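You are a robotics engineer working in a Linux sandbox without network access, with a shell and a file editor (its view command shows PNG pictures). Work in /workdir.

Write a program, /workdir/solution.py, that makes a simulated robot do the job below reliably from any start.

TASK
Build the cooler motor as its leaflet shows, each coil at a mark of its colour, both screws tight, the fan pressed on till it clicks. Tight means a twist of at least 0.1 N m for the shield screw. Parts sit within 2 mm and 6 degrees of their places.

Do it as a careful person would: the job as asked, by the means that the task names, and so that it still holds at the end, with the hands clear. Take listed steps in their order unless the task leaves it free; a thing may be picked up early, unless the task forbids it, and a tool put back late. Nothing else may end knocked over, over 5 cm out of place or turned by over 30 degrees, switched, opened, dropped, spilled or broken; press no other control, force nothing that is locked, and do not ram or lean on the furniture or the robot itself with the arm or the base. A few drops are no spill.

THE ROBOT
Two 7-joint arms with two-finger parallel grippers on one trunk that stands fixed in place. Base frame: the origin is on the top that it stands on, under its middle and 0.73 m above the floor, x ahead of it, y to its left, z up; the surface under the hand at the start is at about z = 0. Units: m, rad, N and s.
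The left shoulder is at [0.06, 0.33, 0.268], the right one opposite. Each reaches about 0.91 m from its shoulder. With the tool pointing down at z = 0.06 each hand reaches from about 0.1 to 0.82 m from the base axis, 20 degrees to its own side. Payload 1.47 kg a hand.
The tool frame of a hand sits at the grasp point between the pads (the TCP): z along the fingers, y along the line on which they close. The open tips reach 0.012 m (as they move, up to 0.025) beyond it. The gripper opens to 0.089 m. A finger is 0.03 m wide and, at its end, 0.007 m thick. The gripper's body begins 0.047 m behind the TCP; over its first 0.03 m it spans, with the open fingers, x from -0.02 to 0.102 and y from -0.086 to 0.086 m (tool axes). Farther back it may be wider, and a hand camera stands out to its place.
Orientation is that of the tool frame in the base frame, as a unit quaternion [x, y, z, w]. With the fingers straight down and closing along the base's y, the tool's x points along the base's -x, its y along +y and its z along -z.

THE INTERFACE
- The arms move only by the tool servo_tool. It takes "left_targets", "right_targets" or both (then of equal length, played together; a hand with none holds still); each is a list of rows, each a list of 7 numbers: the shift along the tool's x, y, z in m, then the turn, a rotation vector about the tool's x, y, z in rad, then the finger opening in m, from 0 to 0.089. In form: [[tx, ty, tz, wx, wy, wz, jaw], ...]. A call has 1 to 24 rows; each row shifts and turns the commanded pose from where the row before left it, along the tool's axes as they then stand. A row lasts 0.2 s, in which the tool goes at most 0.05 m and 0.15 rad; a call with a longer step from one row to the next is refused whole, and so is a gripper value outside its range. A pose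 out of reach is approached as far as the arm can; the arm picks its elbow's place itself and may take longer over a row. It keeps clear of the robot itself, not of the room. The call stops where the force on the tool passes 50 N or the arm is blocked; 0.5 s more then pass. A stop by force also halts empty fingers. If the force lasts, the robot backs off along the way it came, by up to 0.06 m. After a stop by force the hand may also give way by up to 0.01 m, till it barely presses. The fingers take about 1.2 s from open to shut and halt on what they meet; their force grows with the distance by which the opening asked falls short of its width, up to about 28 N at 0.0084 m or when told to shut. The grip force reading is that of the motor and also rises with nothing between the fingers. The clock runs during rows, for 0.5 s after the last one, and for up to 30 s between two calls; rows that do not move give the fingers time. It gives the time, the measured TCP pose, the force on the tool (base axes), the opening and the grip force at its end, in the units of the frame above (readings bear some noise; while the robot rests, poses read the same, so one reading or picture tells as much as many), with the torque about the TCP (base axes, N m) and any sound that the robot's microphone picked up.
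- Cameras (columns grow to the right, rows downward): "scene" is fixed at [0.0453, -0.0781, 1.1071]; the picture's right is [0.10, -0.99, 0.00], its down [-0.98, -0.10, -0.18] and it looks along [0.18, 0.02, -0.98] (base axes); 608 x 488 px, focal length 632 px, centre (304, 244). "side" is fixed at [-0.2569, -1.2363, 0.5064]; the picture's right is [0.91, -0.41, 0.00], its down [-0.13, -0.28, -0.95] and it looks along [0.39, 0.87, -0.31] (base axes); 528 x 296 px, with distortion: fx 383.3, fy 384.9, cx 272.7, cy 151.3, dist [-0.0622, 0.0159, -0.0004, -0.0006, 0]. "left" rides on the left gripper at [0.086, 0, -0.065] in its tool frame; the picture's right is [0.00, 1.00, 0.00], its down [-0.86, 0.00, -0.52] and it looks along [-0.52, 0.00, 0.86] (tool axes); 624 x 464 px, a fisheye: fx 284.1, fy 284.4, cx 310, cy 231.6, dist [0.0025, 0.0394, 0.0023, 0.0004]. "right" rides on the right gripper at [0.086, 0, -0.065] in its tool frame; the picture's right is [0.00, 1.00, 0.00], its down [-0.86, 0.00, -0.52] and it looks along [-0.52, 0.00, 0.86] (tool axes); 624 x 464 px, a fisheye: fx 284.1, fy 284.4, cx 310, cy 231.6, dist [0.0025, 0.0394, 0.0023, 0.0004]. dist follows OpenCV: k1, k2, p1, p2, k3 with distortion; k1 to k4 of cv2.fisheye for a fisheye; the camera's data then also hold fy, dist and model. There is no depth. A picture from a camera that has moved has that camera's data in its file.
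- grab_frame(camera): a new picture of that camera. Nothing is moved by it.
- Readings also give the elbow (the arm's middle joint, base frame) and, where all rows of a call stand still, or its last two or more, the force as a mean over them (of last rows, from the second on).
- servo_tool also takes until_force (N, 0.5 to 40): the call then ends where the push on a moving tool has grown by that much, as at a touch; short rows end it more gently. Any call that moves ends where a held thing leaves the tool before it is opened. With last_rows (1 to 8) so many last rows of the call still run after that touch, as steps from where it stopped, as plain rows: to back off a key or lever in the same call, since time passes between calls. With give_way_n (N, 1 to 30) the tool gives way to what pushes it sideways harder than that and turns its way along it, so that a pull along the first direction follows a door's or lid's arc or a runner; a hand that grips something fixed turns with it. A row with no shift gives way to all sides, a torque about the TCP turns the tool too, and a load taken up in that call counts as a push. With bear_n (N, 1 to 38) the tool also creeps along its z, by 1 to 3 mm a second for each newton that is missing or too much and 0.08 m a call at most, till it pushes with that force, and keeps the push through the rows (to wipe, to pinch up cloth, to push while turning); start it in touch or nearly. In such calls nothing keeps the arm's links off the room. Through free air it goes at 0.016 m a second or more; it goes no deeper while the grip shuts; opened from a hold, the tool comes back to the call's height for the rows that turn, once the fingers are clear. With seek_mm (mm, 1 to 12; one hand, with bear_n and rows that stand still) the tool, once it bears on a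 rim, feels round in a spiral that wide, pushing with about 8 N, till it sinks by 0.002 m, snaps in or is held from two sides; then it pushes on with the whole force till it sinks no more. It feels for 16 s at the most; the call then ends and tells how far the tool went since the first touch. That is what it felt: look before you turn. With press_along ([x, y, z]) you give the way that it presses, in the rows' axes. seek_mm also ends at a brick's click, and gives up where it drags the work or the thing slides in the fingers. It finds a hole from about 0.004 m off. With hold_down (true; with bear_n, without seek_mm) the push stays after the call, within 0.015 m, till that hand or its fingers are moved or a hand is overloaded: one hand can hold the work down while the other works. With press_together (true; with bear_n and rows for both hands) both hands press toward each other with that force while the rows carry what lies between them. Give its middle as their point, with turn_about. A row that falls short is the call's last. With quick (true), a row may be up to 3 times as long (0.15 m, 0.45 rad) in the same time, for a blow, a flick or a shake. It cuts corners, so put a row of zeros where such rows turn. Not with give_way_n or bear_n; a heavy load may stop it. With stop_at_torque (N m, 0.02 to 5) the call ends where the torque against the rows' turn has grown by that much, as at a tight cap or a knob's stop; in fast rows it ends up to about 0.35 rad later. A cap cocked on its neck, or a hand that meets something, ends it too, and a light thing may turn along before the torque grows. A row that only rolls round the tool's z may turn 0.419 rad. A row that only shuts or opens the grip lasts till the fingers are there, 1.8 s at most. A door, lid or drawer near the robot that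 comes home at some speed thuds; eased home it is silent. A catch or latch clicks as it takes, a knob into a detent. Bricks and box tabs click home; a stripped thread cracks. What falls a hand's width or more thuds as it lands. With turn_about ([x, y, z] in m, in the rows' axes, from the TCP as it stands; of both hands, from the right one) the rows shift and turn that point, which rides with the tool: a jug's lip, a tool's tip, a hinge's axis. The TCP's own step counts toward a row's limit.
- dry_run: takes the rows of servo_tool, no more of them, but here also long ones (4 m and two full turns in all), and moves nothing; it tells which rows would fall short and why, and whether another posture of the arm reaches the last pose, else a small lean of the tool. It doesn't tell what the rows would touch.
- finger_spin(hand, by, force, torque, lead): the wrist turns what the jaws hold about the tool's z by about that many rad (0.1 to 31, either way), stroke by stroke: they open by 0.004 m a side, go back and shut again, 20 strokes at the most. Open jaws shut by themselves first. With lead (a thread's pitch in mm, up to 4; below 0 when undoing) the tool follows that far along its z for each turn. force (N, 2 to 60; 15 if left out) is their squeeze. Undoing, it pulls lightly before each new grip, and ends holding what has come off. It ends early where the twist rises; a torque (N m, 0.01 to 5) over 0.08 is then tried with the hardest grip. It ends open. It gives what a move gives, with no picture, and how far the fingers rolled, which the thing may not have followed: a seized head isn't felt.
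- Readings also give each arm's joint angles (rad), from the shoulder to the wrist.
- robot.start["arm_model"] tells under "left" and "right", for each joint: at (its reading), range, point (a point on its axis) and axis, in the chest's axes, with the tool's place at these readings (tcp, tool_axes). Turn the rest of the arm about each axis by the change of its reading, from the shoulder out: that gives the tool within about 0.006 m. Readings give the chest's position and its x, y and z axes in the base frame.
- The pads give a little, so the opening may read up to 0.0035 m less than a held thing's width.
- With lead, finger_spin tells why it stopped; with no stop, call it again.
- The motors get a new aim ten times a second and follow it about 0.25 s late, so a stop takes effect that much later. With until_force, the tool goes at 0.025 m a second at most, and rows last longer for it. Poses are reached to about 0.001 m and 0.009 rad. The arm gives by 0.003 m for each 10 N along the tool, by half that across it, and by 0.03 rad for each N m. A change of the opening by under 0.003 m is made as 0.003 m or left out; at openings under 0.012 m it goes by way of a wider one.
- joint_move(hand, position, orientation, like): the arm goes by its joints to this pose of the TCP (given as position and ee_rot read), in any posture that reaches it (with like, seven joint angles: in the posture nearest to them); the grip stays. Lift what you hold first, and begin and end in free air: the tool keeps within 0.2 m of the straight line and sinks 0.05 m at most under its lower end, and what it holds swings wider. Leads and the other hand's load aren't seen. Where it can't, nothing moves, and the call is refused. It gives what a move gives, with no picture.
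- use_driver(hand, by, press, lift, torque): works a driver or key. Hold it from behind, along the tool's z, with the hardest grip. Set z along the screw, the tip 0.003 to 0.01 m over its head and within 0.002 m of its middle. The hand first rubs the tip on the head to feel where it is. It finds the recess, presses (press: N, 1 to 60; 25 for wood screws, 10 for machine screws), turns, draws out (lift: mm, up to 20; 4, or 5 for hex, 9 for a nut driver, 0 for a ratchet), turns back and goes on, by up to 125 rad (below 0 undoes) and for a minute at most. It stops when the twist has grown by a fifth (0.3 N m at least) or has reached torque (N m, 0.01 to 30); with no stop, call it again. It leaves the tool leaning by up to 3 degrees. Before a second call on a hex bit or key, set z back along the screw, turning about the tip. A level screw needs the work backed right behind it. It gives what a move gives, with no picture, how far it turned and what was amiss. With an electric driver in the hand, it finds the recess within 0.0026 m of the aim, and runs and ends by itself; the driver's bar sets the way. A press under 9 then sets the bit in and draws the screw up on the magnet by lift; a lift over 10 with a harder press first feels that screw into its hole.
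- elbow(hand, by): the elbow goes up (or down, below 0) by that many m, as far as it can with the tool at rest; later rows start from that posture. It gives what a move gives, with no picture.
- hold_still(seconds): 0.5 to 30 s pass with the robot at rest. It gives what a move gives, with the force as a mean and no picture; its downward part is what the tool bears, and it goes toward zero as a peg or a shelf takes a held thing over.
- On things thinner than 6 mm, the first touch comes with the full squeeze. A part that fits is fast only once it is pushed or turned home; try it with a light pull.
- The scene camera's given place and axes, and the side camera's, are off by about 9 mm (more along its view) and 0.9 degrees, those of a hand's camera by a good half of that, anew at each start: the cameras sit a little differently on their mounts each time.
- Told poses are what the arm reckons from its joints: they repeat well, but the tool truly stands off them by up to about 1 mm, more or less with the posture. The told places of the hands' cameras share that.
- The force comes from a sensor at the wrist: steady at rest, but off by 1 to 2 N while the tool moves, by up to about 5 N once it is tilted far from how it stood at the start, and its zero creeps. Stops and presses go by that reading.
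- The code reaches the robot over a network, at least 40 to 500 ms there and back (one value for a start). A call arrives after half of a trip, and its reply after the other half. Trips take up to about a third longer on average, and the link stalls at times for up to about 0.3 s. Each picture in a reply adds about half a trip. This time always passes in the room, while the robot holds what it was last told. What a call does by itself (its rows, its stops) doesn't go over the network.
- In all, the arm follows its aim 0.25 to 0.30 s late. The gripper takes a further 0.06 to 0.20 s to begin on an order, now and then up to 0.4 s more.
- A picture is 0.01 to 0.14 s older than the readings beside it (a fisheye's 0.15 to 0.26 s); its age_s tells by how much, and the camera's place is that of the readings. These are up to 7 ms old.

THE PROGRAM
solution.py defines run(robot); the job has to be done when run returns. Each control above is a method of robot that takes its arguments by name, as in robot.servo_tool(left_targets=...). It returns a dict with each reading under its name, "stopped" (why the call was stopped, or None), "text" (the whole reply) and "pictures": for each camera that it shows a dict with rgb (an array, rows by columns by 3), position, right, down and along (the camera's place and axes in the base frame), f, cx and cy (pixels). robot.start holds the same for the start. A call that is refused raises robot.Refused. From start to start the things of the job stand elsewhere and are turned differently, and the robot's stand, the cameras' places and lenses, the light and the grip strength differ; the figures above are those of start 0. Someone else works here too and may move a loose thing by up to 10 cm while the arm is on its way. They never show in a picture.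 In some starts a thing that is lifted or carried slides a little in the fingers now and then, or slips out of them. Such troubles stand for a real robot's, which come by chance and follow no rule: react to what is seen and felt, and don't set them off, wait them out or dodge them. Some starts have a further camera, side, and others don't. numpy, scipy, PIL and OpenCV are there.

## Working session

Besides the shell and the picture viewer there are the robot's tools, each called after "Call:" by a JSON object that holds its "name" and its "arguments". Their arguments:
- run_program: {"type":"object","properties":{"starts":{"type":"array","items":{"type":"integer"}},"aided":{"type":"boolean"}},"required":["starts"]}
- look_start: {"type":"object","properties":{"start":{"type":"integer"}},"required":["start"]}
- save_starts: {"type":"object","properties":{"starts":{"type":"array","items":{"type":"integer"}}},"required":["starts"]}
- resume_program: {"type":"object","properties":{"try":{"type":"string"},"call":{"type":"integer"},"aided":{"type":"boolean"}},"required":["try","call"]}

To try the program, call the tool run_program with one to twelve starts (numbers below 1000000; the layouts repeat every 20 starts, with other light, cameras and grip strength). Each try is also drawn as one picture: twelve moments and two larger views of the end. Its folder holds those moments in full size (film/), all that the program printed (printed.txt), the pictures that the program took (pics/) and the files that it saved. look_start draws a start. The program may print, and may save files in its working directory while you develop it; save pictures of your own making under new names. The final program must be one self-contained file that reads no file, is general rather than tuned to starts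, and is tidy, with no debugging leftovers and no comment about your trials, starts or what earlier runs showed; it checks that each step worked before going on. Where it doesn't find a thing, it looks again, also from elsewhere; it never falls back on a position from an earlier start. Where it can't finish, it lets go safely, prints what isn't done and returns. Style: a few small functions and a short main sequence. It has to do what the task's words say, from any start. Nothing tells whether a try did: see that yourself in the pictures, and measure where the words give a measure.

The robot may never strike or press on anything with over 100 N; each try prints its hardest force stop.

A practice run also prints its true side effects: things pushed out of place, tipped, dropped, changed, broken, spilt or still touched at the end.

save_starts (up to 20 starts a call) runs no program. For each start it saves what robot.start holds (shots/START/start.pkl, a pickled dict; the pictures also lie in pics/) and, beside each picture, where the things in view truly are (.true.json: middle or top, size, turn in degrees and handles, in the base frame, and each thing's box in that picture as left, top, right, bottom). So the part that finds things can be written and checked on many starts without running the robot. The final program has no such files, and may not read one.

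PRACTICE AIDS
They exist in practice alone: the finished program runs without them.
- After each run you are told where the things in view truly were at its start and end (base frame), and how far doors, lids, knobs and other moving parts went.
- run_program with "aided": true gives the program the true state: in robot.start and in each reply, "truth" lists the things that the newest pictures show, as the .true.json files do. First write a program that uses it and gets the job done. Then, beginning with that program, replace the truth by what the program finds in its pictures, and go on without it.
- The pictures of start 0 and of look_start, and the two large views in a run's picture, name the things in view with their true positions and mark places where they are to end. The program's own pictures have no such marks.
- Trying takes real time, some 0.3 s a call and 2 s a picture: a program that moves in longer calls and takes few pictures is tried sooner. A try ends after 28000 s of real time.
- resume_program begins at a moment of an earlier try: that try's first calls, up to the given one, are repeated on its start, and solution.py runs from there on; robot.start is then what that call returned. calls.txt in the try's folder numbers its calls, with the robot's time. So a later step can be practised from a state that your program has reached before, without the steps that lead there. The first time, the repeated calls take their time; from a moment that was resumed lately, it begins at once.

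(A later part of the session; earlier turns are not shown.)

```bash
cd /workdir; cat src/z_main.py; cat src/e_bench.py
```

```text
# ---------------------------------------------------------------- the job

BEFORE_SCREWING = [Step(WASHER, 6, 9.4, drop=10.3), Step(BEARING, 11, 13.8, drop=1.2),
                   *[Step(kind, 30, 49.4, drop=7.5) for kind in (RED_COIL, YELLOW_COIL) for _ in range(4)],
                   Step(ROTOR, 49.2, 90.8), Step(SPACER, 48.5, 53.3, gap=13), Step(BEARING, 57, 61.3, gap=14),
                   Step(SHIELD, 55, 68.2, gap=18, drags=0), *[Step(SCREW, 48, 59.3, drop=1.5, drags=8)] * 2]
AFTER_SCREWING = [Step(SLINGER, 71, 74.1, gap=14), Step(FAN, 87, 96)]


def screw_down(bench):
    try:
        for screw in bench.of(SCREW):
            screw.tried = ()
            persist(tighten, bench, screw, tries=16)
    finally:
        persist(return_driver, bench, tries=8)


def clear_away(bench):
    """Lays down what is still held and takes both hands out of the way."""
    for arm in bench.arms:
        if arm.held:
            set_aside(bench, arm)
    for arm in bench.arms:
        park(bench, arm)


def run(robot):
    bench = Bench(robot)
    before, after = ([(step.kind.name, fit, [step], 16) for step in steps] for steps in (BEFORE_SCREWING, AFTER_SCREWING))
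    jobs = [("finding the parts", survey, [], 3), *before, ("tightening the screws", screw_down, [], 1), *after]
    with suppress(*SETBACKS):
        while jobs:
            _, action, arguments, tries = jobs[0]
            persist(action, bench, *arguments, tries=tries)
            jobs.pop(0)
    with suppress(*SETBACKS):
        persist(clear_away, bench)
    print("Not done: " + ", ".join(job[0] for job in jobs) if jobs else "The motor is built.")


# ---------------------------------------------------------------- what is known of the bench

KINDS = (HOUSING, SHIELD, BLOCK, DRIVER, FAN, RED_COIL, YELLOW_COIL, ROTOR, RAIL, BEARING, WASHER, SPACER,
         SLINGER, SCREW)
SURE = 0.25  # the likeness from which a thing counts as seen
DEBUG = False


def best_views(views, place, radius, count):
    """The views that show most of what lies round a place, from nearest by."""
    def poorness(view):
        shown = view.shows(place + level_shifts(0.6 * radius, 3)).mean()
        return (length(view.eye - place) ** 2 + 4 * radius ** 2) / (view.eye[2] * shown ** 2 + 1e-9)
    return [view for view in sorted(views, key=poorness)[:count] if poorness(view) < 100]


def square(place, reach):
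    return [(middle - reach, middle + reach) for middle in place[:2]]


class Bench:
    """The arms and the things seen so far. A thing with a score of 0 has gone from its place."""

    def __init__(self, robot):
        self.robot, self.arms = robot, [Arm(robot, side) for side in ("left", "right")]
        self.stands = [Thing(POST, np.eye(4), 1)] + [Thing(COLUMN, shift(*arm.base), 1) for arm in self.arms]
        self.things, self.mistakes, self.area = [], [], ((-0.02, 0.72), (-0.6, 0.3))
        self.wall = 0.68  # how far ahead the hands may go
        self.marks = {}  # for each kind of coil, the angles of its marks on the housing
        self.home = None  # where the driver lay when it was first taken
        self.unchecked = None  # the arm, the part and the hold of a part that was let go over its seat

    def other(self, arm):
        return self.arms[1 - self.arms.index(arm)]

    def look(self, arm):
        picture = self.robot.grab_frame(camera=arm.side)["pictures"][arm.side]
        load = [solid.placed(arm.held.at) for solid in arm.held.kind.solids] if arm.held else []
        return arm.view(picture, load + arm.links(False) + self.other(arm).links(True))

    def of(self, kind):
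        return [thing for thing in self.things if thing.kind is kind]

    def near(self, place, reach, but=None):
        return [thing for thing in self.stands + self.things
                if thing is not but and thing.score and length(thing.place[:2] - place[:2]) < thing.kind.radius + reach]

    def room(self, tool, points, but=None):
        """How far these points of the tool keep off all things."""
        points = carried(tool, points)
        return min([0.03, self.wall - points[:, 0].max()]
                   + [clearance(thing.kind.solids, thing.at, points) for thing in self.near(tool[:3, 3], 0.25, but)])

    def floors(self, kind, place):
        """The heights on which a thing of that kind could rest about there."""
        supports = [thing for thing in self.near(place, 0.01) if thing.fitted or thing.kind in (RAIL, BLOCK)]
        if kind.radius > 0.03 or not supports:
            return {0.0, PEG_HEIGHT} if kind in (WASHER, BEARING) and not self.of(RAIL) else {0.0}
        rays = unit(level_shifts(0.005, 3) - (0, 0, 1))
        depths = [cast(thing.kind.solids, thing.at, place * (1, 1, 0) + (0, 0, 1), rays)[0] for thing in supports]
        return set(np.maximum(1 - np.min(depths, axis=0), 0).round(3).tolist())

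    def in_motor(self, place):
        return length((place - self.lead.place)[:2]) < 0.045

    def locate(self, kind, views, place, reach, but=None):
        """The likeliest thing of that kind near a place, if any. Colours tell where it is, edges how it lies."""
        views = best_views(views, place, kind.radius, 3)
        hiding, guesses, found = self.near(place, 0.08, but), [], []
        floors = self.floors(kind, place) if views else ()
        if kind is SCREW:
            screws = [screw_near(views, place, floor, max(reach, 0.01), hiding) for floor in floors]
            return max(screws, key=lambda screw: screw.score, default=None)
        choices = [kind.poses(place, floor, stance) for floor in floors for stance in range(len(kind.stances))]
        propped = bool(views) and kind in self.marks and self.in_motor(place)
        if propped:
            choices += [[kind.resting(at @ lean, RIB_HEIGHT) for at in kind.poses(place)] for lean in COIL_LEANS]
        for choice in choices:
            poses = best_poses(kind, choice, views[:2], reach, hiding)
            unlike = [at for at in poses if length(step_between(poses[0], at)[3:]) > 0.7]
            guesses += [(likeness(kind, at, views[:2], hiding), at) for at in [poses[0], *unlike[:1]]]
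        guesses.sort(key=lambda guess: -guess[0])
        for score, at in guesses[:4]:
            if score > max(0.3 * SURE, guesses[0][0] - (0.1 if kind is ROTOR else 0.25)):
                tilt = 6 if propped else 0.2 if kind is ROTOR and at[2, 2] < 0.99 else 0.01  # it may lean on something
                for _ in range(3 if kind in (DRIVER, RAIL) else 1 + (kind is ROTOR or propped)):
                    at, explained = refine(kind, at, views[:2], (4, 4, 2 if propped else 0.01, tilt, tilt, 10), hiding)
                thing = Thing(kind, at, likeness(kind, at, views, hiding))
                found.append((max(explained, 1) * (thing.score + 0.2), thing))
                if DEBUG: print("      ", kind.name, at[:3, 3].round(3), round(heading(at[:3, 0])), at[2].round(1)[:3], round(score, 2), round(thing.score, 2), round(explained))
        return max(found, key=lambda pair: pair[0], default=(0, None))[1]

    def taken(self, found):
        """Whether a known thing is where this one seems to be."""
        return any(clearance(thing.kind.solids, thing.at, found.place[None]) < 0
                   or clearance(thing.kind.solids, thing.at, carried(found.at, found.kind.corners)) < -0.3 * found.kind.radius
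                   or (thing.kind.key == found.kind.key and apart(thing.at, found.at) < 0.8 * found.kind.radius)
                   for thing in self.near(found.place, 0.05))

    def merit(self, thing):
        """A find's score, which counts less in an unusual stance, and for a screw right beside other things:
        their edges look like one."""
        unusual = abs(thing.at[2, 2] - thing.kind.stances[0][0][2, 2]) > 0.5
        crowded = thing.kind is SCREW and max(1 - self.room(thing.at, np.zeros((1, 3)), thing) / 0.015, 0)
        return thing.score / (1 + unusual + 2 * crowded)

    def search(self, kinds, views, area, on_top=False):
        """Adds what the views show of the things that are not yet known; with `on_top`, also on other things.
        A thing that has toppled may hide its telltale colour, so any unexplained spot is tried in the end."""
        for kind, colour in [(kind, kind.key) for kind in kinds] + [(kind, "other") for kind in kinds if kind.radius < 0.06]:
            missing = kind.count - len(self.of(kind))
            if not missing:
                continue
            hiding = [thing for thing in self.near(np.zeros(3), np.inf)
                      if not (thing.kind is RAIL and kind in (WASHER, BEARING))
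                      and not (on_top and thing.kind in (RAIL, BLOCK, HOUSING, SHIELD) and colour != "other")]
            places, found = hints(kind, colour, views, area, hiding), []
            for place in places[:missing + 9]:
                if sum(self.merit(thing) > 1.8 * SURE for thing in found) < missing:
                    thing = self.locate(kind, views, place, 0.075 if kind is DRIVER else 0.5 * kind.radius)
                    if thing and not self.taken(thing) and all(apart(thing.at, other.at) > 0.003 for other in found):
                        thing.score *= 0.7 ** sum(old.kind is kind and apart(old.at, thing.at) < 0.01 for old in self.mistakes)
                        found.append(thing)
            note(kind.name, colour, len(places), [(*t.place[:2].round(3).tolist(), round(t.score, 2)) for t in found])
            for thing in sorted(found, key=self.merit, reverse=True):
                inside = all(low < value < high for value, (low, high) in zip(thing.place, area))
                if inside and thing.score > SURE and len(self.of(kind)) < kind.count and not self.taken(thing):
                    self.things.append(thing)

    def place_leaflet(self, views):
        self.search([LEAFLET], views, ((0.3, 0.85), self.area[1]))
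        for leaflet in self.of(LEAFLET):
            leaflet.at = leaflet_pose(leaflet.at, views)
            self.wall = leaflet.place[0] + 0.1  # it stands with its back to the wall

    def track(self, thing, views, freedom):
        """The pose in these views of the motor's leading part, or None where the newest does not show it about there."""
        kind, hiding = self.seen_as(thing, 0.12)
        turned = best_poses(kind, [thing.at @ turn("z", angle) for angle in range(-15, 16, 3)], views, 0.005, hiding)[0]
        starts = [thing.at, turned] if length(step_between(thing.at, turned) * (8, 8, 0, 0, 0, 1)) > 0.03 else [thing.at]
        at = best_fit(kind, starts, views, freedom, hiding)
        voted = best_poses(kind, [at], views[-1:], 0.015, hiding)[0]
        scores = [likeness(kind, guess, views[-1:], hiding) for guess in (at, voted)]
        note("track", kind.name, np.round(scores, 2), (step_between(thing.at, at) * (1e3, 1e3, 1e3, 57, 57, 57)).round(1),
             round(apart(at, voted) * 1e3, 1), len(starts))
        return at if scores[0] > 0.4 * SURE and (apart(at, voted) < 0.004 or scores[0] > 0.85 * scores[1]) else None

    def seen_as(self, lead, reach):
        """The shape that the motor shows with this leading part, and the things round it that may hide some of it."""
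        held = [arm.held for arm in self.arms]  # each view has a held thing masked where it then was
        hiding = [thing for thing in self.near(lead.place, reach, lead) if thing not in held]
        if lead.kind is HOUSING:
            return HOUSING, hiding
        return CLOSED, [thing for thing in hiding if not (thing.fitted and thing.kind in (HOUSING, SCREW))]

    def hidden(self, thing, view):
        """Whether other things hide much of this one in that view."""
        rays = carried(thing.at, thing.kind.corners) - view.eye
        return np.mean(np.any([cast(other.kind.solids, other.at, view.eye, unit(rays))[0] < np.linalg.norm(rays, axis=1) - 0.005
                               for other in self.near(thing.place, 0.08, thing)], axis=0)) > 0.5

    def confirm(self, thing, views):
        """Measures a loose thing afresh from near by."""
        found = self.locate(thing.kind, views, thing.place, 0.012, thing)
        hiding = self.near(thing.place, 0.08, thing)
        least = -found.score if found and thing.kind is SCREW else 0.4 * SURE  # a screw mirrors the colours round it
        if not found or found.score < 0.8 * SURE or likeness(thing.kind, found.at, views[-1:], hiding) < least:
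            self.lose(thing)
            raise Trouble(f"the {thing.kind.name} is not where it was")
        at = thing.kind.nearest_twin(found.at, thing.at)
        step, thing.at, thing.score = step_between(thing.at, at), at, found.score
        note("confirm", thing.kind.name, round(found.score, 2), (step * (1e3, 1e3, 1e3, 57, 57, 57)).round(1))
        if length(step[3:]) > 0.4:
            raise Trouble(f"the {thing.kind.name} lies otherwise than it seemed")

    def lose(self, thing):
        thing.score, thing.fitted = 0.0, False
        self.mistakes.append(Thing(thing.kind, thing.at))

    def part(self, kind):
        return next((thing for thing in self.of(kind) if thing.fitted), None)

    @property
    def lead(self):
        """The part by which the motor is best seen."""
        return self.part(SHIELD) or self.part(HOUSING)

    @property
    def motor(self):
        """The motor's pose on the bench's top."""
        return shift(z=-self.lead.place[2]) @ self.lead.at

    def move_motor(self, change):
        for thing in self.things:
            if thing.fitted:
                thing.at = change @ thing.at

    def track_motor(self, views):
        """Follows the motor, which stands loose."""
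        lead = self.lead
        at = self.track(lead, views, (2, 2, 1 if len(views) > 1 else 0.1, 0.01, 0.01, 3))
        moved = at is None
        if moved:
            at = self.whereabouts(lead, views[-1:])
        self.move_motor(shift(z=lead.place[2] - at[2, 3]) @ at @ inverse(lead.at))
        if moved:
            raise Trouble("the motor is not where it was")

    def whereabouts(self, lead, views):
        """The pose of the motor's leading part after the motor has been moved."""
        kind, hiding = self.seen_as(lead, 0.25)
        hiding = [thing for thing in hiding if not thing.fitted]
        at = best_poses(kind, [lead.at @ turn("z", angle) for angle in range(-90, 90, 6)], views, 0.11, hiding)[0]
        at = refine(kind, at, views, (4, 4, 0.1, 0.01, 0.01, 8), hiding)[0]
        return at if likeness(kind, at, views, hiding) > 0.5 * SURE else lead.at


def note(*words):
    print("   ", *words)
```

```bash
cd /workdir; cat src/f_moves.py
```

```text
# ---------------------------------------------------------------- getting about

SAFE_HEIGHT, FOREARM = 0.12, 0.055


def raised(tool, outline, height=SAFE_HEIGHT):
    """The pose, lifted till the outline is that high."""
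    return shift(z=max(height - (outline @ tool[2, :3]).min() - tool[2, 3], 0)) @ tool


def forearm_room(bench, arm, postures):
    """How far the forearm's middle keeps off the tall things in these postures, up to what it needs."""
    pivots = arm.chain(np.array(postures))[1]
    line = np.linspace(pivots[:, 3], pivots[:, 4], 10).reshape(-1, 3)
    return min(clearance(thing.kind.solids, thing.at, line, FOREARM) for thing in bench.of(LEAFLET) + bench.stands[:1])


def leeway(bench, arm, tools, gap):
    """For each pose: how far it keeps outside of what the robot forbids round the columns of its arms."""
    body = [(0, 0, 0), (0.07, 0, -0.08), (0, 0, -0.25)]
    return np.minimum(arm.own_leeway(tools, gap), level_distance(tools, body, bench.other(arm).base) - 0.215)


def best_tool(bench, arm, tools, gap, load=(), but=None, extra=0.0, margin=0.0003):
    """(cost, index) of the handiest of these poses that the arm reaches from above, its fingers `gap` apart,
    carrying the points `load`, and with that margin between the hand and all things."""
    tools, hand = np.array(tools), gripper_skin(round(gap / MM))
    outline, spare = np.array([*hand, *load]), leeway(bench, arm, tools, gap)
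    lowest = (hand @ tools[:, 2, :3].T).min(0) + tools[:, 2, 3]
    usable = np.flatnonzero((tools[:, 2, 2] < -0.5) & (np.abs(tools[:, 2, 1]) < 0.24) & (lowest > -0.003) & (spare > 0))
    best = np.inf, None
    if not len(usable):
        return best
    angles, costs = arm.postures([*tools[usable], *(raised(tool, outline) for tool in tools[usable])])
    low, high = np.split(angles, 2)
    tight = 300 * np.maximum(0.008 - spare, 0) + 1000 * np.maximum(-0.0012 - lowest, 0)
    costs = costs.reshape(2, -1).sum(0) + (extra + 10 * np.abs(tools[:, 2, 1]) + tight)[usable]
    costs[np.abs(low - high).max(1) > 1.5] = np.inf
    for row in np.argsort(costs):
        if costs[row] >= best[0]:
            break
        room = bench.room(tools[usable[row]], hand, but)
        if room > margin and forearm_room(bench, arm, [low[row], high[row]]) >= FOREARM:
            best = min(best, (costs[row] + 0.004 / (room + 0.001), usable[row]))
    return best


def way_is_free(bench, arm, stops):
    """Whether the arm keeps clear of all things, or as clear as at its ends, as the joints go evenly through these postures."""
    outline, ends = arm.outline()[::3], np.array(stops)[[0, -1]]
    margin = min(0.012, *(bench.room(tool, outline, arm.held) - 0.002 for tool in arm.chain(ends)[0]))
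    postures = np.concatenate([np.linspace(a, b, 14)[1:-1] for a, b in zip(stops, stops[1:])])
    return forearm_room(bench, arm, postures) > forearm_room(bench, arm, ends) - 0.005 and all(
        carried(tool, outline)[:, 2].min() > 0.05 and bench.room(tool, outline, arm.held) > margin
        for tool in arm.chain(postures)[0])


def lift(arm, height=SAFE_HEIGHT):
    """Raises the hand; close to its own column, which bulges, it first draws back from that."""
    top, short = raised(arm.aim, arm.outline(), height)[2, 3], 0.005 - arm.own_leeway(arm.aim[None], arm.gap)[0]
    if top > arm.aim[2, 3] + 0.003:
        if short > 0:
            arm.feel(shift(*unit((arm.aim[:3, 3] - arm.base)[:2]) * (short + 0.01), 0.7 * (short + 0.01)) @ arm.aim, None, 0.02)
        arm.rise(max(top - arm.aim[2, 3], 0))


def leap(bench, arm, tool):
    """Takes the hand to a pose by the joints, if need be by way of a higher one; False if there is no such way."""
    for share, height in ((None, 0), (1, 0.17), (0.85, 0.22), (0.7, 0.3), (1.2, 0.3)):
        tools = [tool]
        if share:
            middle = arm.chain((arm.angles + arm.postures(tools)[0]) / 2)[0][0]
            middle[:2, 3] = arm.base[:2] + share * (middle[:2, 3] - arm.base[:2])
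            tools.insert(0, raised(middle, arm.outline(), height))
        angles, costs = arm.postures(tools)
        if np.isfinite(costs).all() and way_is_free(bench, arm, [arm.angles, *angles]) and all(map(arm.jump, tools, angles)):
            return True
    return False


def line_is_free(bench, arm, start, end):
    """Whether the tool can go evenly from the one pose to the other."""
    tools = np.array([nudged(start, step_between(start, end) * share) for share in np.linspace(0, 1, 5)])
    angles, costs = arm.postures(tools)
    return (np.isfinite(costs).all() and np.abs(np.diff(angles, axis=0)).max() < 1 and way_is_free(bench, arm, angles)
            and leeway(bench, arm, tools[1:], arm.gap).min() > 0)


def gate(bench, arm, tool):
    """A roomier pose from which a straight way leads to this one, or else the pose itself."""
    ways = (np.array([x, y * arm.base[1], 0.25]) - tool[:3, 3]
            for x, y in ((0.32, 0.6), (0.36, 1), (0.3, 0), (0.2, 1.7), (0, 1.7)))
    gates = (shift(*way * 0.18 / max(length(way), 0.18)) @ tool for way in ways)
    return next((gate for gate in gates if line_is_free(bench, arm, tool, gate)), tool)


def swing(bench, arm, tool):
    """Lifts the hand and takes it to a pose in free air. Out of a tight spot, and into one, it goes in a straight line."""
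    lift(arm)
    for height in (SAFE_HEIGHT, 0.25, None):
        if leap(bench, arm, tool):
            return
        if line_is_free(bench, arm, arm.aim, tool) or leap(bench, arm, gate(bench, arm, tool)):
            return arm.slide(tool)
        if height:
            lift(arm, height)
            arm.feel(gate(bench, arm, arm.aim), force=None, pace=0.025)
    raise Trouble(f"the {arm.side} arm finds no way")


def park(bench, arm):
    """Takes the hand high up and out to its own side."""
    if not arm.parked:
        y = min(1.7 * arm.base[1], bench.area[1][1] + 0.05)
        swing(bench, arm, tool_down((0.32 if abs(y) < 0.5 else 0.24, y, 0.42), np.sign(y) * 30))
        arm.parked = True


def travel(bench, arm, tool):
    park(bench, bench.other(arm))
    swing(bench, arm, tool)


def look_over(bench, arm, tool, place):
    """Takes the hand above a pose, its camera as nearly over the place as still shows it; gives the view."""
    def shown(tool):
        camera = tool @ arm.mount
        rays = unit(place + level_shifts(0.005, 2) - camera[:3, 3])
        faces = cast(gripper(round(arm.gap / MM))[:-1], tool, camera[:3, 3], rays)[1]
        return (rays @ camera[:3, 2]).mean() > 0.84 and faces.max() < 0

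    outline = arm.outline()
    high = raised(tool, outline, max(SAFE_HEIGHT, place[2] + 0.05))
    aside = (place - (high @ arm.mount)[:3, 3]) * (1, 1, 0)
    tools = np.array([shift(*aside * share) @ high @ shift(y=side)
                      for side in (0, -0.02, 0.02) for share in (1, 0.7, 0.4, 0.2, 0)])
    (angles, costs), (plain, cost) = arm.postures(tools), arm.postures([high])
    good = (costs < cost + 0.5) & (np.abs(angles - plain).max(1) < 1) & (leeway(bench, arm, tools, arm.gap) > 0.004)
    travel(bench, arm, next((tool for tool, posture in zip(tools[good], angles[good]) if shown(tool) and bench.room(
        tool, outline, arm.held) > 0.015 and forearm_room(bench, arm, [posture]) >= FOREARM), high))
    return bench.look(arm)


def come_down(arm, tool):
    """Goes level to above the pose and warily down to it."""
    arm.slide(shift(z=max(arm.aim[2, 3] - tool[2, 3], 0)) @ tool)
    arm.slide(tool, force=5)


def viewpoints(arm, place, distance, pitches):
    """Tool poses from which the camera looks at the place."""
    ahead = carried(arm.mount, (0, 0, distance))
    tools = [tool_down((0, 0, 0), angle, pitch) for pitch in pitches for angle in turns(30)]
    return [shift(*(place - carried(tool, ahead))) @ tool for tool in tools]


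def look_at(bench, places, distance):
    """Views of these places, each by the arm that gets there best."""
    hand, rounds, views = gripper_skin(round(OPEN / MM)), [], []
    for x, y in dict.fromkeys(tuple(np.clip(place[:2], *np.transpose(bench.area))) for place in places):
        place, options = np.array([x, y, 0]), []
        for arm in bench.arms:
            if not arm.held:
                tools = [raised(tool, hand) for tool in viewpoints(arm, place, distance, (22, 5, 40))]
                cost, index = best_tool(bench, arm, tools, OPEN, extra=np.repeat((0, 1, 1), 12), margin=0.025)
                options.append((cost + 0.3 * arm.parked + length(place - arm.base), arm, tools[index or 0]))
        rounds.append(min(options, key=lambda option: option[0]))
    for cost, arm, tool in sorted(rounds, key=lambda option: (option[1].parked, option[1].side)):
        if np.isfinite(cost):
            arm.grip(OPEN)
            try:
                travel(bench, arm, tool)
            except Trouble:
                continue
            views.append(bench.look(arm))
    return views


def grid(area, spacing):
    """Places that cover the area, row after row."""
    xs, ys = (low + (high - low) * (np.arange(count) + 0.5) / count
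              for low, high in area for count in [round((high - low) / spacing)])
    return [np.array([x, y, 0.0]) for row, y in enumerate(ys) for x in xs[::-1 if row % 2 else 1]]


def marks_in(view, housing):
    """Where a view shows the housing's marks, though its camera may be well off its told place."""
    at = best_poses(HOUSING, [housing @ turn("z", angle) for angle in range(-12, 13, 4)], [view], 0.03)[0]
    starts = [shift(*unit(at[:3, 3] - view.eye) * depth) @ at for depth in (-0.014, 0, 0.014)]
    for _ in range(2):
        starts = [best_fit(HOUSING, starts, [view], (8, 8, 10, 1, 1, 4))]
    return view.project(carried(starts[0], MARKS))


def measure_mount(offset, housing, views):
    """Sets the offset at which the camera of these views agrees with itself on the housing; gives the misfit in pixels."""
    def errors(guess):
        offset[:] = guess[:6]
        at = nudged(housing.at, np.r_[guess[6:8], 0, 0, 0, guess[8]])
        return np.r_[np.ravel([view.project(carried(at, MARKS)) for view in views]) - seen, 30 * guess[:6]]

    seen = np.ravel([marks_in(view, housing.at) for view in views])
    fit = least_squares(errors, np.r_[offset, 0, 0, 0], loss="soft_l1", f_scale=0.5, x_scale=0.01)
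    misfit = np.median(np.abs(errors(fit.x)))
    note("calibrated", fit.x.round(4), round(misfit, 2), np.abs(errors(fit.x)[:-6]).reshape(len(views), -1).mean(1).round(2))
    housing.at = nudged(housing.at, np.r_[fit.x[6:8], 0, 0, 0, fit.x[8]])
    return misfit


def calibrate(bench, arm):
    """Finds how the hand's camera truly sits, from the housing's marks seen from several sides."""
    housing, hand = bench.part(HOUSING), arm.outline()
    tools = [tool @ shift(y=aside) for distance in (0.2, 0.27) for aside in (0, 0.04, -0.04)
             for tool in viewpoints(arm, housing.place, distance, (0, 20, 35))]
    angles, costs = arm.postures(tools)
    usable = [index for index in np.flatnonzero((costs < costs.min() + 1.5) & (leeway(bench, arm, np.array(tools), OPEN) > 0))
              if carried(tools[index], hand)[:, 2].min() > 0.11 and bench.room(tools[index], hand[::4]) > 0.025]
    traits = np.array([[*carried(inverse(tools[index]), housing.place) / 0.1, *tools[index][:2, 1]] for index in usable])
    chosen, views = [0], []
    for _ in range(5):
        chosen.append(np.linalg.norm(traits[:, None] - traits[chosen], axis=2).min(1).argmax())
    for index in sorted((usable[number] for number in chosen), key=lambda index: angles[index, 6]):
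        travel(bench, arm, tools[index])
        views.append(bench.look(arm))
    if all(measure_mount(arm.offset, housing, views) > allowed for allowed in (0.3, 0.4, 0.8)):
        raise Trouble(f"the {arm.side} camera's pictures disagree")
    return views


def persist(action, bench, *arguments, tries=3):
    """Repeats an action that runs into trouble, each time from a safe height."""
    for left in reversed(range(tries)):
        try:
            for arm in bench.arms:
                lift(arm)
            return action(bench, *arguments)
        except SETBACKS as trouble:
            print(f"{trouble}; trying again" if left else trouble)
            if not left:
                raise


def read_marks(bench, views):
    """Notes which four of the housing's marks are yellow and which red."""
    def redness(angle):
        mark = (bench.motor @ turn("z", angle) @ shift(MARK_RADIUS, 0, MARK_HEIGHT))[None, None, :3, 3]
        return sum((view.votes("red", view.pixels(mark)) - view.votes("yellow", view.pixels(mark))).sum() for view in views)

    angles = sorted(turns(45), key=redness)
    bench.marks = {YELLOW_COIL: sorted(angles[:4]), RED_COIL: sorted(angles[4:])}


def survey(bench):
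    """Finds the housing, measures the cameras on it and looks over the bench around it."""
    bench.things.clear()
    views = [bench.look(arm) for arm in bench.arms]
    bench.place_leaflet(views)
    bench.search([HOUSING], views, bench.area)
    if not bench.of(HOUSING):
        views = look_at(bench, grid(((0.2, 0.5), bench.area[1]), 0.3), 0.35)
        bench.place_leaflet(views)
        bench.search([HOUSING], views, bench.area)
    if not bench.of(HOUSING):
        raise Trouble("the housing is not to be seen")
    housing = bench.of(HOUSING)[0]
    housing.fitted = True
    bench.area = (-0.02, housing.place[0] + 0.3), (housing.place[1] - 0.56, housing.place[1] + 0.56)
    close = [view for arm in bench.arms for view in persist(calibrate, bench, arm)]
    read_marks(bench, close)
    bench.place_leaflet(views + close)
    views = close + look_at(bench, grid(bench.area, 0.23), 0.28)
    bench.place_leaflet(views)
    bench.search(KINDS, views, bench.area)


def find(bench, kind):
    """The loose things of a kind. Looks for what has gone from its place, in ever wider rounds."""
    for gone in [thing for thing in bench.things if not thing.score]:
        bench.things.remove(gone)
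        known, middle = len(bench.things), gone.place * (1, 1, 0)
        for reach, spacing in ((0.1, 0.1), (0.22, 0.15)):
            if len(bench.things) == known:
                views = look_at(bench, grid(square(middle, reach), spacing), 0.24)
                bench.search([gone.kind], views, square(middle, reach + 0.08), on_top=True)
        for thing in bench.things[known:]:
            thing.tried = gone.tried
    for spacing, distance in ((0.23, 0.3), (0.16, 0.22)):
        if all(thing.fitted for thing in bench.of(kind)):
            bench.search(KINDS, look_at(bench, grid(bench.area, spacing), distance), bench.area, on_top=spacing < 0.2)
    loose = [thing for thing in bench.of(kind) if not thing.fitted]
    if not loose:
        bench.mistakes.clear()
        raise Trouble(f"no {kind.name} is to be seen")
    return loose
```

```bash
cd /workdir; cat src/g_handling.py
```

```text
# ---------------------------------------------------------------- taking things and laying them down

def holds(height, width, depth, headings=(0,), leans=(0,), offsets=(0,), cost=0.0, frame=UPRIGHT, spare=SPARE):
    """Ways to pinch a thing at a height on its axis; that point lies `depth` behind the fingertips and
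    one of the `offsets` beside the pads' middle (mm, degrees)."""
    return [Hold(frame @ shift(z=height * MM) @ turn("z", angle) @ turn("x", 180) @ turn("y", lean)
                 @ shift(offset * MM, 0, depth * MM - finger_reach(width * MM)), width * MM,
                 cost + min(abs(lean), 45) / 18 + abs(offset) / 14, min(width * MM + spare, OPEN))
            for angle, lean, offset in product(headings, leans, offsets)]


def corner_holds(height, width, headings=(0,)):
    """Holds by the lower corner of leaning fingers, or by the edge of upright ones."""
    return [hold for side, cost in ((1, 0.4), (-1, 0.9))
            for hold in holds(height, width, 2.5, headings, side * np.array((0, 12, 24, 35, 46)), [side * 11], cost)]


def far_holds(height, width):
    """Holds that get at a ring close to the arm's own column, which wide open fingers come nearer to."""
    return holds(height, width, 1, (0, 7), [-35], [-8.5], 1.5, spare=OPEN)


ANY_LEAN, ANY_OFFSET = (-90, -65, -45, -33, -20, 0, 20, 33, 45, 65, 90), (0, -11, 11)
COIL_HOLDS = holds(16.5, 16.8, 3.4, (90, 270), frame=shift(x=-0.0011))
HOLDS = {  # these serve to fit the thing
    WASHER: holds(0, 26, 3.5) + corner_holds(0, 26) + holds(0, 26, 1.2, cost=2),
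    BEARING: holds(2, 26, 3.5) + corner_holds(2.5, 26),
    RED_COIL: COIL_HOLDS, YELLOW_COIL: COIL_HOLDS,
    ROTOR: holds(13, 10, 6, leans=range(-45, 46, 15)) + holds(36, 8, 3, leans=both(45), cost=2),
    SPACER: holds(0, 16, 3.5) + corner_holds(1.5, 16),
    SHIELD: holds(10, 38, 3, turns(20, 180)) + corner_holds(11.5, 38, turns(60, 180)),
    SCREW: holds(10, 11, 3.3, leans=[-31], offsets=[11.3]),
    SLINGER: holds(0, 26, 2) + corner_holds(2, 26),
    FAN: holds(6, 24, 5, (0, 30)) + corner_holds(6, 24),
    DRIVER: holds(-14, 27.5, 10, leans=[90])}
COIL_SHIFTS = (holds(3, 26, 6, (90, 270), ANY_LEAN, spare=0.009) + holds(3, 26, 6, (0, 180), ANY_LEAN, cost=1, spare=0.009)
               + holds(0, 26, 3, turns(90), (-57, -33, 33, 57), both(10), cost=0.5, spare=0.009)
               + holds(0, 40, 3, (0, 180), range(-135, 136, 15), cost=2, frame=turn("x", 90)))
COIL_TOP_HOLDS = [  # these get at a coil that has fallen in among the others
    hold for x, width, headings, axis in ((-1.1, 16.8, (90, 270), "y"), (3, 25.8, (0, 180), "x"))
    for roll, (height, depth, offset, cost) in product((0, -14, 14), ((17, 2.5, 11, 3), (18.3, 1.5, 13.5, 5)))
    for hold in holds(0, width, depth, headings, range(-80, 81, 20), both(offset), cost + abs(roll) / 14,
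                      shift(x * MM, 0, height * MM) @ turn(axis, roll), 0.006)]
SHIFTING_HOLDS = {  # these serve only to move it to a better spot
    RED_COIL: COIL_SHIFTS, YELLOW_COIL: COIL_SHIFTS,
    ROTOR: (holds(-20, 44, 8, leans=(-120, -90, -62, 62, 90, 120), cost=0.5)
            + holds(13, 10, 6, leans=(-90, -62, 62, 90), cost=1)),
    BEARING: far_holds(1.5, 26), SPACER: far_holds(1, 16), SLINGER: far_holds(2.3, 26),
    SCREW: (holds(10, 11, 4, leans=both(81), offsets=ANY_OFFSET)
            + holds(10, 11, 3, leans=(-111, -51, 51, 111), offsets=both(11), cost=0.5)
            + holds(-4, 6, 2.5, leans=(-135, -81, 81, 135), offsets=both(11), cost=1.5)
            + holds(0, 24, 4, (0, 180), offsets=ANY_OFFSET, cost=3, frame=turn("x", 81))),
    DRIVER: holds(-14, 27.5, 10, leans=[-90]) + holds(-14, 27.5, 4, leans=(-115, -65, 65, 115), cost=2)}


def handiest(bench, arm, thing, poses, hold):
    """(cost, pose): the one of these poses of the thing, or of their twins, at which the arm best has that hold."""
    poses = [at @ twin for at in poses for twin in thing.kind.twins]
    tools = [at @ hold.tool for at in poses]
    again = [sum(np.abs(tool - tried).max() < 0.3 for tried in thing.tried) for tool in tools]
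    load = carried(inverse(hold.tool), thing.kind.corners)
    cost, index = best_tool(bench, arm, tools, hold.opening, load, thing, extra=0.7 * np.array(again) ** 2)
    return cost, poses[index or 0]


def best_move(bench, thing, start, goals, choice):
    """(arm, hold, the twin of `start` to which the hold refers) for taking the thing to one of its goals,
    which are listed by arm; None if none of the holds in `choice` will do."""
    least, move = np.inf, None
    for hold, arm in product(sorted(choice, key=lambda hold: hold.cost), goals):
        if hold.cost + 0.3 < least:
            cost, twin = handiest(bench, arm, thing, [start], hold)
            cost += hold.cost + 0.2 * arm.parked
            if cost < least:
                cost += handiest(bench, arm, thing, goals[arm], hold)[0]
            if cost < least:
                least, move = cost, (arm, hold, twin)
    note("move", thing.kind.name, round(least, 1), move and (move[0].side, round(move[1].cost, 1)))
    return move


def where_to(bench, arm, poses):
    """The handiest of these poses for the held thing; None if the arm has it at none of them."""
    cost, at = handiest(bench, arm, arm.held, poses, arm.hold())
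    return at if np.isfinite(cost) else None


def track_held(arm, view, freedom=None):
    """Corrects the held thing's pose in the tool: it may have slid, and the driver may have swung between the pads."""
    freedom = freedom or ((0.3, 0.5, 1.5, 1, 3, 1) if arm.held.kind is DRIVER else (0.05, 0.4, 1, 0.3, 0.05, 1))
    at = refine(arm.held.kind, view.tool @ arm.grasp, [arm.unmasked(view)], freedom, axes=view.tool[:3, :3])[0]
    note("held", arm.held.kind.name, (step_between(arm.grasp, inverse(view.tool) @ at) * (1e3, 1e3, 1e3, 57, 57, 57)).round(1))
    arm.held.at, arm.grasp = at, inverse(view.tool) @ at


def close_on(arm, thing, hold):
    arm.grip(0)
    note("gap", round(arm.gap * 1e3, 1), hold.width * 1e3)
    if not hold.width - 0.0045 < arm.gap < hold.width + 0.002:
        arm.grip(max(arm.gap, hold.width) + SPARE)
        raise Trouble(f"the fingers did not close on the {thing.kind.name} as they should")
    arm.held, arm.grasp = thing, inverse(hold.tool)
    arm.grasp[[0, 2], 3] = carried(inverse(arm.tool), thing.place)[[0, 2]]


def reach_for(bench, thing, arm, hold, twin):
    """Brings the fingers to a thing, which is measured anew on the way."""
    thing.at = twin
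    thing.tried += (twin @ hold.tool,)
    arm.grip(hold.opening)
    views = [look_over(bench, arm, thing.at @ hold.tool, thing.place)]
    bench.confirm(thing, views)
    come_down(arm, raised(thing.at @ hold.tool, arm.outline(), thing.top + 0.02))
    views.append(bench.look(arm))
    if not bench.hidden(thing, views[-1]):
        bench.confirm(thing, views)
    tool = raised(thing.at @ hold.tool, arm.outline(), -0.0012)
    if bench.room(tool, arm.outline(), thing) < 0:
        raise Trouble(f"there is no room for the fingers at the {thing.kind.name}")
    above = raised(tool, arm.outline(), thing.top + 0.008)
    arm.slide(above @ shift(y=-carried(inverse(tool), above[:3, 3])[1]), force=4)  # from there the pads pass the thing edgewise
    if arm.feel(tool, pace=0.002) > 0.0025:
        raise Trouble(f"the fingers met something at the {thing.kind.name}")


def pick(bench, thing, arm, hold, twin):
    reach_for(bench, thing, arm, hold, twin)
    if thing.kind is DRIVER and bench.home is None:
        bench.home = thing.at
    arm.grip(0)
    if arm.gap < 0.002:
        bench.lose(thing)
    close_on(arm, thing, hold)
    lift(arm)


def way_to_touch(bench, thing):
    """(arm, hold) for setting the tips of the shut fingers on top of a thing; None if neither hand gets there."""
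    corners = carried(thing.at, thing.kind.corners)
    top = inverse(thing.at) @ shift(*corners[corners[:, 2] > thing.top - 0.001].mean(0))
    choice = [Hold(hold.tool @ shift(y=aside * MM), 0, hold.cost + abs(aside) / 5, 0) for aside in (0, -4.5, 4.5)
              for lean, offset in ((0, 0), (0, 11), (0, -11), (15, 12), (-15, -12), (35, 13), (-35, -13))
              for hold in holds(0, 0, 0, turns(15), [lean], [offset], frame=top)]
    tools, costs = [thing.at @ hold.tool for hold in choice], np.array([hold.cost for hold in choice])
    options = {arm: best_tool(bench, arm, tools, 0, but=thing, extra=costs) for arm in bench.arms}
    arm = min(options, key=lambda arm: options[arm][0])
    return None if options[arm][1] is None else (arm, choice[options[arm][1]])


def drag_clear(bench, thing, arm, hold):
    """Draws a thing that lies too close to others for any hold toward the open, under the fingertips."""
    reach_for(bench, thing, arm, hold, thing.at)
    shapes = arm.outline(), carried(inverse(arm.aim) @ thing.at, thing.kind.corners)
    way = max((0.035 * turn("z", angle)[:3, 0] for angle in turns(15)), key=lambda way: sum(
        bench.room(shift(*way * share) @ arm.aim, shape, thing) for share in (0.15, 0.5, 1) for shape in shapes))
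    arm.rows([np.zeros(6)] * 5 + [np.r_[way @ arm.aim[:3, :3] / 14, 0, 0, 0]] * 14, bear_n=4)
    arm.aim, thing.score = arm.tool, 0.0
    lift(arm)


def lay_down(bench, arm, at):
    """Sets the held thing on the bench in that pose."""
    thing = arm.held
    travel(bench, arm, raised(at @ inverse(arm.grasp), arm.outline()))
    track_held(arm, bench.look(arm))
    tool = at @ inverse(arm.grasp)
    arm.slide(raised(tool, arm.outline(), 0.06))
    arm.feel(shift(z=0.012) @ tool, pace=0.004)
    arm.feel(shift(z=-0.006) @ tool)
    if thing.kind.foot(thing.at) > 0.008:
        bench.stands.append(Thing(thing.kind, at, 1))
        raise Trouble(f"something is in the way of the {thing.kind.name}")
    arm.release()
    thing.at, thing.tried = at, ()
    lift(arm)


def free_poses(bench, thing, stance):
    """Spot by spot, the poses in which the thing would rest with room all round; first where both arms reach."""
    points = skin(thing.kind.solids, 0.015)
    for spot in sorted(grid(((0.15, 0.51), (-0.36, 0.36)), 0.06), key=lambda spot: length(spot - (0.33, 0, 0))):
        choice = thing.kind.poses(spot, 0, stance)
        poses = [at for at in choice[::len(choice) // 13 + 1] if bench.room(at, points, thing) > 0.028]
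        if poses:
            yield poses


def set_aside(bench, arm):
    for stance in range(len(arm.held.kind.stances)):
        for poses in free_poses(bench, arm.held, stance):
            at = where_to(bench, arm, poses)
            if at is not None:
                return lay_down(bench, arm, at)
    raise Trouble(f"there is no spot for the {arm.held.kind.name}")


def way_aside(bench, thing, goals=None):
    """(move, poses) that take a thing to a free spot, if possible so that one more move takes it to a goal,
    or at least sets it upright."""
    kind, choice = thing.kind, HOLDS[thing.kind] + SHIFTING_HOLDS.get(thing.kind, [])
    if kind in bench.marks and bench.in_motor(thing.place):
        choice += [hold for hold in COIL_TOP_HOLDS if any(
            bench.room(thing.at @ twin @ hold.tool, gripper_skin(round(hold.opening / MM)), thing) > 0 for twin in kind.twins)]

    def ready(at):
        return not goals or best_move(bench, thing, at, goals, HOLDS[kind])

    def rightable(at):
        return not goals or best_move(bench, thing, at, dict.fromkeys(bench.arms, kind.poses(at[:3, 3])[::2]), choice)

    for stance, helps in ((0, ready), (min(kind.stance_of(thing.at), ON_ITS_SIDE), rightable)):
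        for poses in islice(free_poses(bench, thing, stance), 0, 12, 3):
            if best_move(bench, thing, thing.at, dict.fromkeys(bench.arms, poses), choice):
                poses = list(filter(helps, poses))
                move = poses and best_move(bench, thing, thing.at, dict.fromkeys(bench.arms, poses), choice)
                if move:
                    return move, poses
    return None


def hindrance(bench, place, way, but):
    """The loose thing near a place without which `way()` gives a way, if there is one."""
    for other in sorted(bench.near(place, 0.15, but), key=lambda other: length(other.place - place)):
        if other.kind in HOLDS and not other.fitted:
            score, other.score = other.score, 0.0
            found, other.score = way(), score
            if found:
                return other
    return None


def shift_over(bench, thing, goals):
    """Moves a thing to a better spot, or else what keeps the hands from it or from its goals."""
    def placeable():
        return any(np.isfinite(handiest(bench, arm, thing, goals[arm], hold)[0]) for arm in goals for hold in HOLDS[thing.kind])

    if placeable():
        moved, way = thing, way_aside(bench, thing, goals) or way_aside(bench, thing)
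        if not way:
            moved = hindrance(bench, thing.place, lambda: way_aside(bench, thing), thing)
    else:
        moved, way = hindrance(bench, next(iter(goals.values()))[0][:3, 3], placeable, thing), None
    way = way or moved and way_aside(bench, moved)
    touch = not way and placeable() and not bench.in_motor(thing.place) and way_to_touch(bench, thing)
    if touch:
        drag_clear(bench, thing, *touch)
        raise Trouble(f"the {thing.kind.name} had to be drawn out of a corner")
    if not way:
        bench.lose(moved or thing)
        raise Trouble(f"neither hand gets at the {thing.kind.name} or its place")
    (arm, hold, twin), poses = way
    pick(bench, moved, arm, hold, twin)
    at = where_to(bench, arm, poses)
    return set_aside(bench, arm) if at is None else lay_down(bench, arm, at)


def fetch(bench, kind, goals):
    """Takes a thing of that kind so that it can be brought to one of the goals; gives the arm that has it."""
    things = sorted(find(bench, kind), key=lambda thing: 0.1 * len(thing.tried) - bench.merit(thing))
    for _ in range(4):
        for thing in things:
            move = best_move(bench, thing, thing.at, goals, HOLDS[kind])
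            if move:
                pick(bench, thing, *move)
                return move[0]
        shift_over(bench, things[0], goals)
    raise Trouble(f"the {kind.name} cannot be taken the right way")


def holder(bench):
    return next((arm for arm in bench.arms if arm.held), None)
```

```bash
cd /workdir; cat src/h_fitting.py
```

```text
# ---------------------------------------------------------------- fitting the parts

HARDEST_PUSH = 44  # N


@dataclass
class Step:
    """A part's place in the motor (mm): the height of its middle, the height at which fingertips `gap` apart rest on
    it, how far above its seat it is let go, and from how far above that it would drag along what it sticks on."""
    kind: Kind
    height: float
    felt: float
    gap: float = 0
    drop: float = 0.5
    drags: float = np.inf

    def seats(self, bench):
        """The part's free seats, in the motor's frame."""
        radius, angles = ((COIL_RADIUS, bench.marks[self.kind]) if self.kind in bench.marks else
                          (LUG_RADIUS, (90, 270)) if self.kind is SCREW else (0, [0]))
        seats = [turn("z", angle) @ shift(radius, 0, self.height * MM) for angle in angles]
        fitted = [thing.place for thing in bench.of(self.kind) if thing.fitted]
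        return [seat for seat in seats if all(length((bench.motor @ seat)[:3, 3] - place) > 0.01 for place in fitted)]


def motor_top(bench):
    return max(thing.top for thing in bench.things if thing.fitted)


def lower_in(arm, tool, step):
    """Lowers the held part till the tool is there, feeling round for the way where it sticks; True if it got there."""
    searches = 2
    for force in (3, 3, 6, 6, 6, 6, 6):
        before = arm.tool[2, 3]
        arm.feel(shift(z=tool[2, 3] - 0.001 - arm.aim[2, 3]) @ arm.aim, force)
        left = arm.tool[2, 3] - tool[2, 3]
        note("left", round(left * 1e3, 1), ((arm.tool - tool)[:2, 3] * 1e3).round(1))
        stuck = arm.tool[2, 3] > before - 0.001
        if left < 0.0015 or stuck and searches < 1 + (left < 0.003):
            break
        searches -= stuck
        if stuck and left > step.drags * MM:
            arm.hop_down(arm.tool[2, 3] - 0.0025, force=3 if step.kind is SCREW else 6)
        elif stuck:
            arm.wiggle(6, 3)
            note("seek", ((arm.tool - tool)[:3, 3] * 1e3).round(1))
    return arm.tool[2, 3] < tool[2, 3] + 0.0045


def sight_lug(bench, arm, seat):
    """Measures the hole for the held screw from just above it."""
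    lug = bench.motor @ seat
    come_down(arm, shift(z=0.022) @ lug @ inverse(arm.grasp))
    view = bench.look(arm)
    track_held(arm, view)
    found = best_fit(LUG, [shift(*aside) @ lug for aside in level_shifts(0.003, 5)], [view], (1.5, 1.5, 0.01, 0.01, 0.01, 0.01))
    note("lug", ((found - lug)[:2, 3] * 1e3).round(1))
    bench.move_motor(shift(*(found - lug)[:2, 3]))


def insert(bench, arm, step, seat):
    """Brings the held part over its seat and lowers it in."""
    def tool():
        return shift(z=step.drop * MM) @ bench.motor @ seat @ inverse(arm.grasp)

    thing, views = arm.held, [look_over(bench, arm, tool(), bench.lead.place)]
    for gap in (0.012, 0.004):
        bench.track_motor(views)
        track_held(arm, views[-1])
        come_down(arm, raised(tool(), arm.outline(), motor_top(bench) + gap))
        views += [bench.look(arm)] if len(views) < 2 else []
    if step.kind is SCREW:
        sight_lug(bench, arm, seat)
        come_down(arm, shift(z=0.016) @ tool())
    thing.tried += (tool(),)
    if not lower_in(arm, tool(), step):
        lift(arm)
        if len(thing.tried) % 2:
            set_aside(bench, arm)
        raise Trouble(f"the {thing.kind.name} would not go in")
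    if step.kind is SHIELD:
        arm.feel(tool(), force=6)  # nothing but the screws will centre it
    elif step.kind is not SCREW and apart(arm.tool, tool()) > 0.0015:
        bench.move_motor(shift(*(arm.tool - tool())[:2, 3]))


def snap_on(arm):
    """Presses down, harder and harder, till a click is heard."""
    idle = arm.push
    for _ in range(20):
        if arm.clicked or arm.push - idle > HARDEST_PUSH:
            break
        arm.feel(shift(z=-0.002) @ arm.aim, force=None, pace=0.0007)
        note("push", round(arm.push - idle, 1), arm.clicked)


def press_home(bench, arm, step, place):
    """Presses on a part with the fingertips; gives how far it stands above its seat."""
    tool = tool_down((*place[:2], step.felt * MM + finger_reach(step.gap * MM)), heading(arm.aim[:3, 0]))
    clear = max(motor_top(bench), step.felt * MM) + 0.015
    lift(arm, clear)
    arm.slide(raised(tool, arm.outline(), clear))
    arm.grip(step.gap * MM)
    arm.feel(shift(z=0.008) @ tool, pace=0.003)
    for force, enough in ((3, 0.001), (8, 0.002), (16, 0.002), (3, 0.002)):
        arm.feel(shift(z=-0.004 - 0.0004 * force) @ tool, force, pace=0.0008)
        note("proud", round((arm.tool[2, 3] - tool[2, 3]) * 1e3, 1))
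        if arm.tool[2, 3] < tool[2, 3] + enough or step.kind is FAN and force > 3:
            break
        if force > 10:
            arm.wiggle(10, 1.5)  # that brings a cocked part straight
            arm.rise(0.004)
    if step.kind is FAN and abs(arm.tool[2, 3] - tool[2, 3]) < 0.005:
        snap_on(arm)
    proud = arm.tool[2, 3] - tool[2, 3]
    lift(arm, clear + 0.01)
    return proud


def lugs_are_home(bench, arm, shield):
    """Measures where the shield has come to rest; True if both its lugs are over those of the housing."""
    arm.grip(OPEN)
    views = [bench.look(arm), look_over(bench, arm, shift(z=0.05) @ arm.aim, shield.place)]
    found = best_fit(SHIELD, [shield.at @ turn("z", angle) for angle in range(-10, 11, 5)], views, (2, 2, 1, 0.01, 0.01, 2))
    shield.at = shift(z=shield.place[2] - found[2, 3]) @ found
    seat = SHIELD.nearest_twin(bench.part(HOUSING).at, shield.at)
    note("shield off by", (step_between(seat, shield.at) * (1e3, 1e3, 0, 0, 0, 57)).round(1))
    return max(apart(seat @ shift(y=y), shield.at @ shift(y=y)) for y in both(LUG_RADIUS)) < 0.003


def tenon_is_home(bench, arm, coil):
    """Measures where a coil has come to rest; True if its tenon is in the slot and not before it."""
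    views = [look_over(bench, arm, arm.aim, bench.lead.place)]
    bench.track_motor(views)
    found = best_fit(coil.kind, [coil.at, coil.at @ shift(-0.005)], views, (1.5, 1.5, 0.01, 0.01, 0.01, 4),
                     bench.near(coil.place, 0.08, coil))
    note("coil", (step_between(np.eye(4), inverse(coil.at) @ found) * (1e3, 1e3, 1e3, 57, 57, 57)).round(1))
    if (inverse(coil.at) @ found)[0, 3] > -0.003:
        return True
    coil.at = found
    return False


def take_back(bench, arm, thing, hold, proud):
    """Takes a part that stands so far off its seat out of the motor again."""
    loose = Thing(thing.kind, shift(z=proud) @ thing.at, 1.0, tried=thing.tried)
    tool = loose.at @ hold.tool
    thing.score /= 2  # should this fail again and again, the part has to be looked for
    arm.grip(hold.opening)
    come_down(arm, raised(tool, arm.outline(), max(motor_top(bench), loose.top) + 0.004))
    arm.feel(tool)
    close_on(arm, loose, hold)
    lift(arm)
    bench.things[bench.things.index(thing)] = loose


def bring(bench, step):
    """Puts a part into one of its seats and lets go."""
    def goals():
        return [shift(z=step.drop * MM) @ bench.motor @ seat for seat in step.seats(bench)]

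    arm = holder(bench) or fetch(bench, step.kind, dict.fromkeys(bench.arms, goals()))
    goal = where_to(bench, arm, goals()) if arm.held.kind is step.kind else None
    if goal is None:
        set_aside(bench, arm)
        raise Trouble(f"the {step.kind.name} has to be taken another way")
    thing, hold, seat = arm.held, arm.hold(), inverse(bench.motor) @ shift(z=-step.drop * MM) @ goal
    arm.clicked = False
    try:
        insert(bench, arm, step, seat)
    except Trouble as trouble:
        if thing.score or apart(thing.at, bench.motor @ seat) > 0.03:
            raise
        print(f"{trouble} over its seat; feeling whether it is in")
    thing.at, thing.fitted, thing.score = bench.motor @ seat, True, 1.0
    bench.unchecked, arm.held = (arm, thing, hold), None
    arm.grip(hold.opening)


def fit(bench, step):
    """Fits one part and checks by touch that it sits."""
    if bench.unchecked:
        arm, thing, hold = bench.unchecked
        bench.track_motor([look_over(bench, arm, thing.at @ hold.tool, bench.lead.place)])
    else:
        bring(bench, step)
        arm, thing, hold = bench.unchecked
    proud = press_home(bench, arm, step, thing.place)
    sits = arm.clicked if step.kind is FAN else -0.0025 < proud < 0.002
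    sits = sits and (step.kind is not SHIELD or lugs_are_home(bench, arm, thing))
    sits = sits and (step.kind not in bench.marks or tenon_is_home(bench, arm, thing))
    if not sits and proud > -0.0025 and thing.score > SURE:
        take_back(bench, arm, thing, hold, proud)
    elif not sits:
        thing.score, thing.fitted = 0.0, False
    bench.unchecked = None
    if not sits:
        raise Trouble(f"the {step.kind.name} does not sit right ({proud / MM:.1f} mm high)")
```

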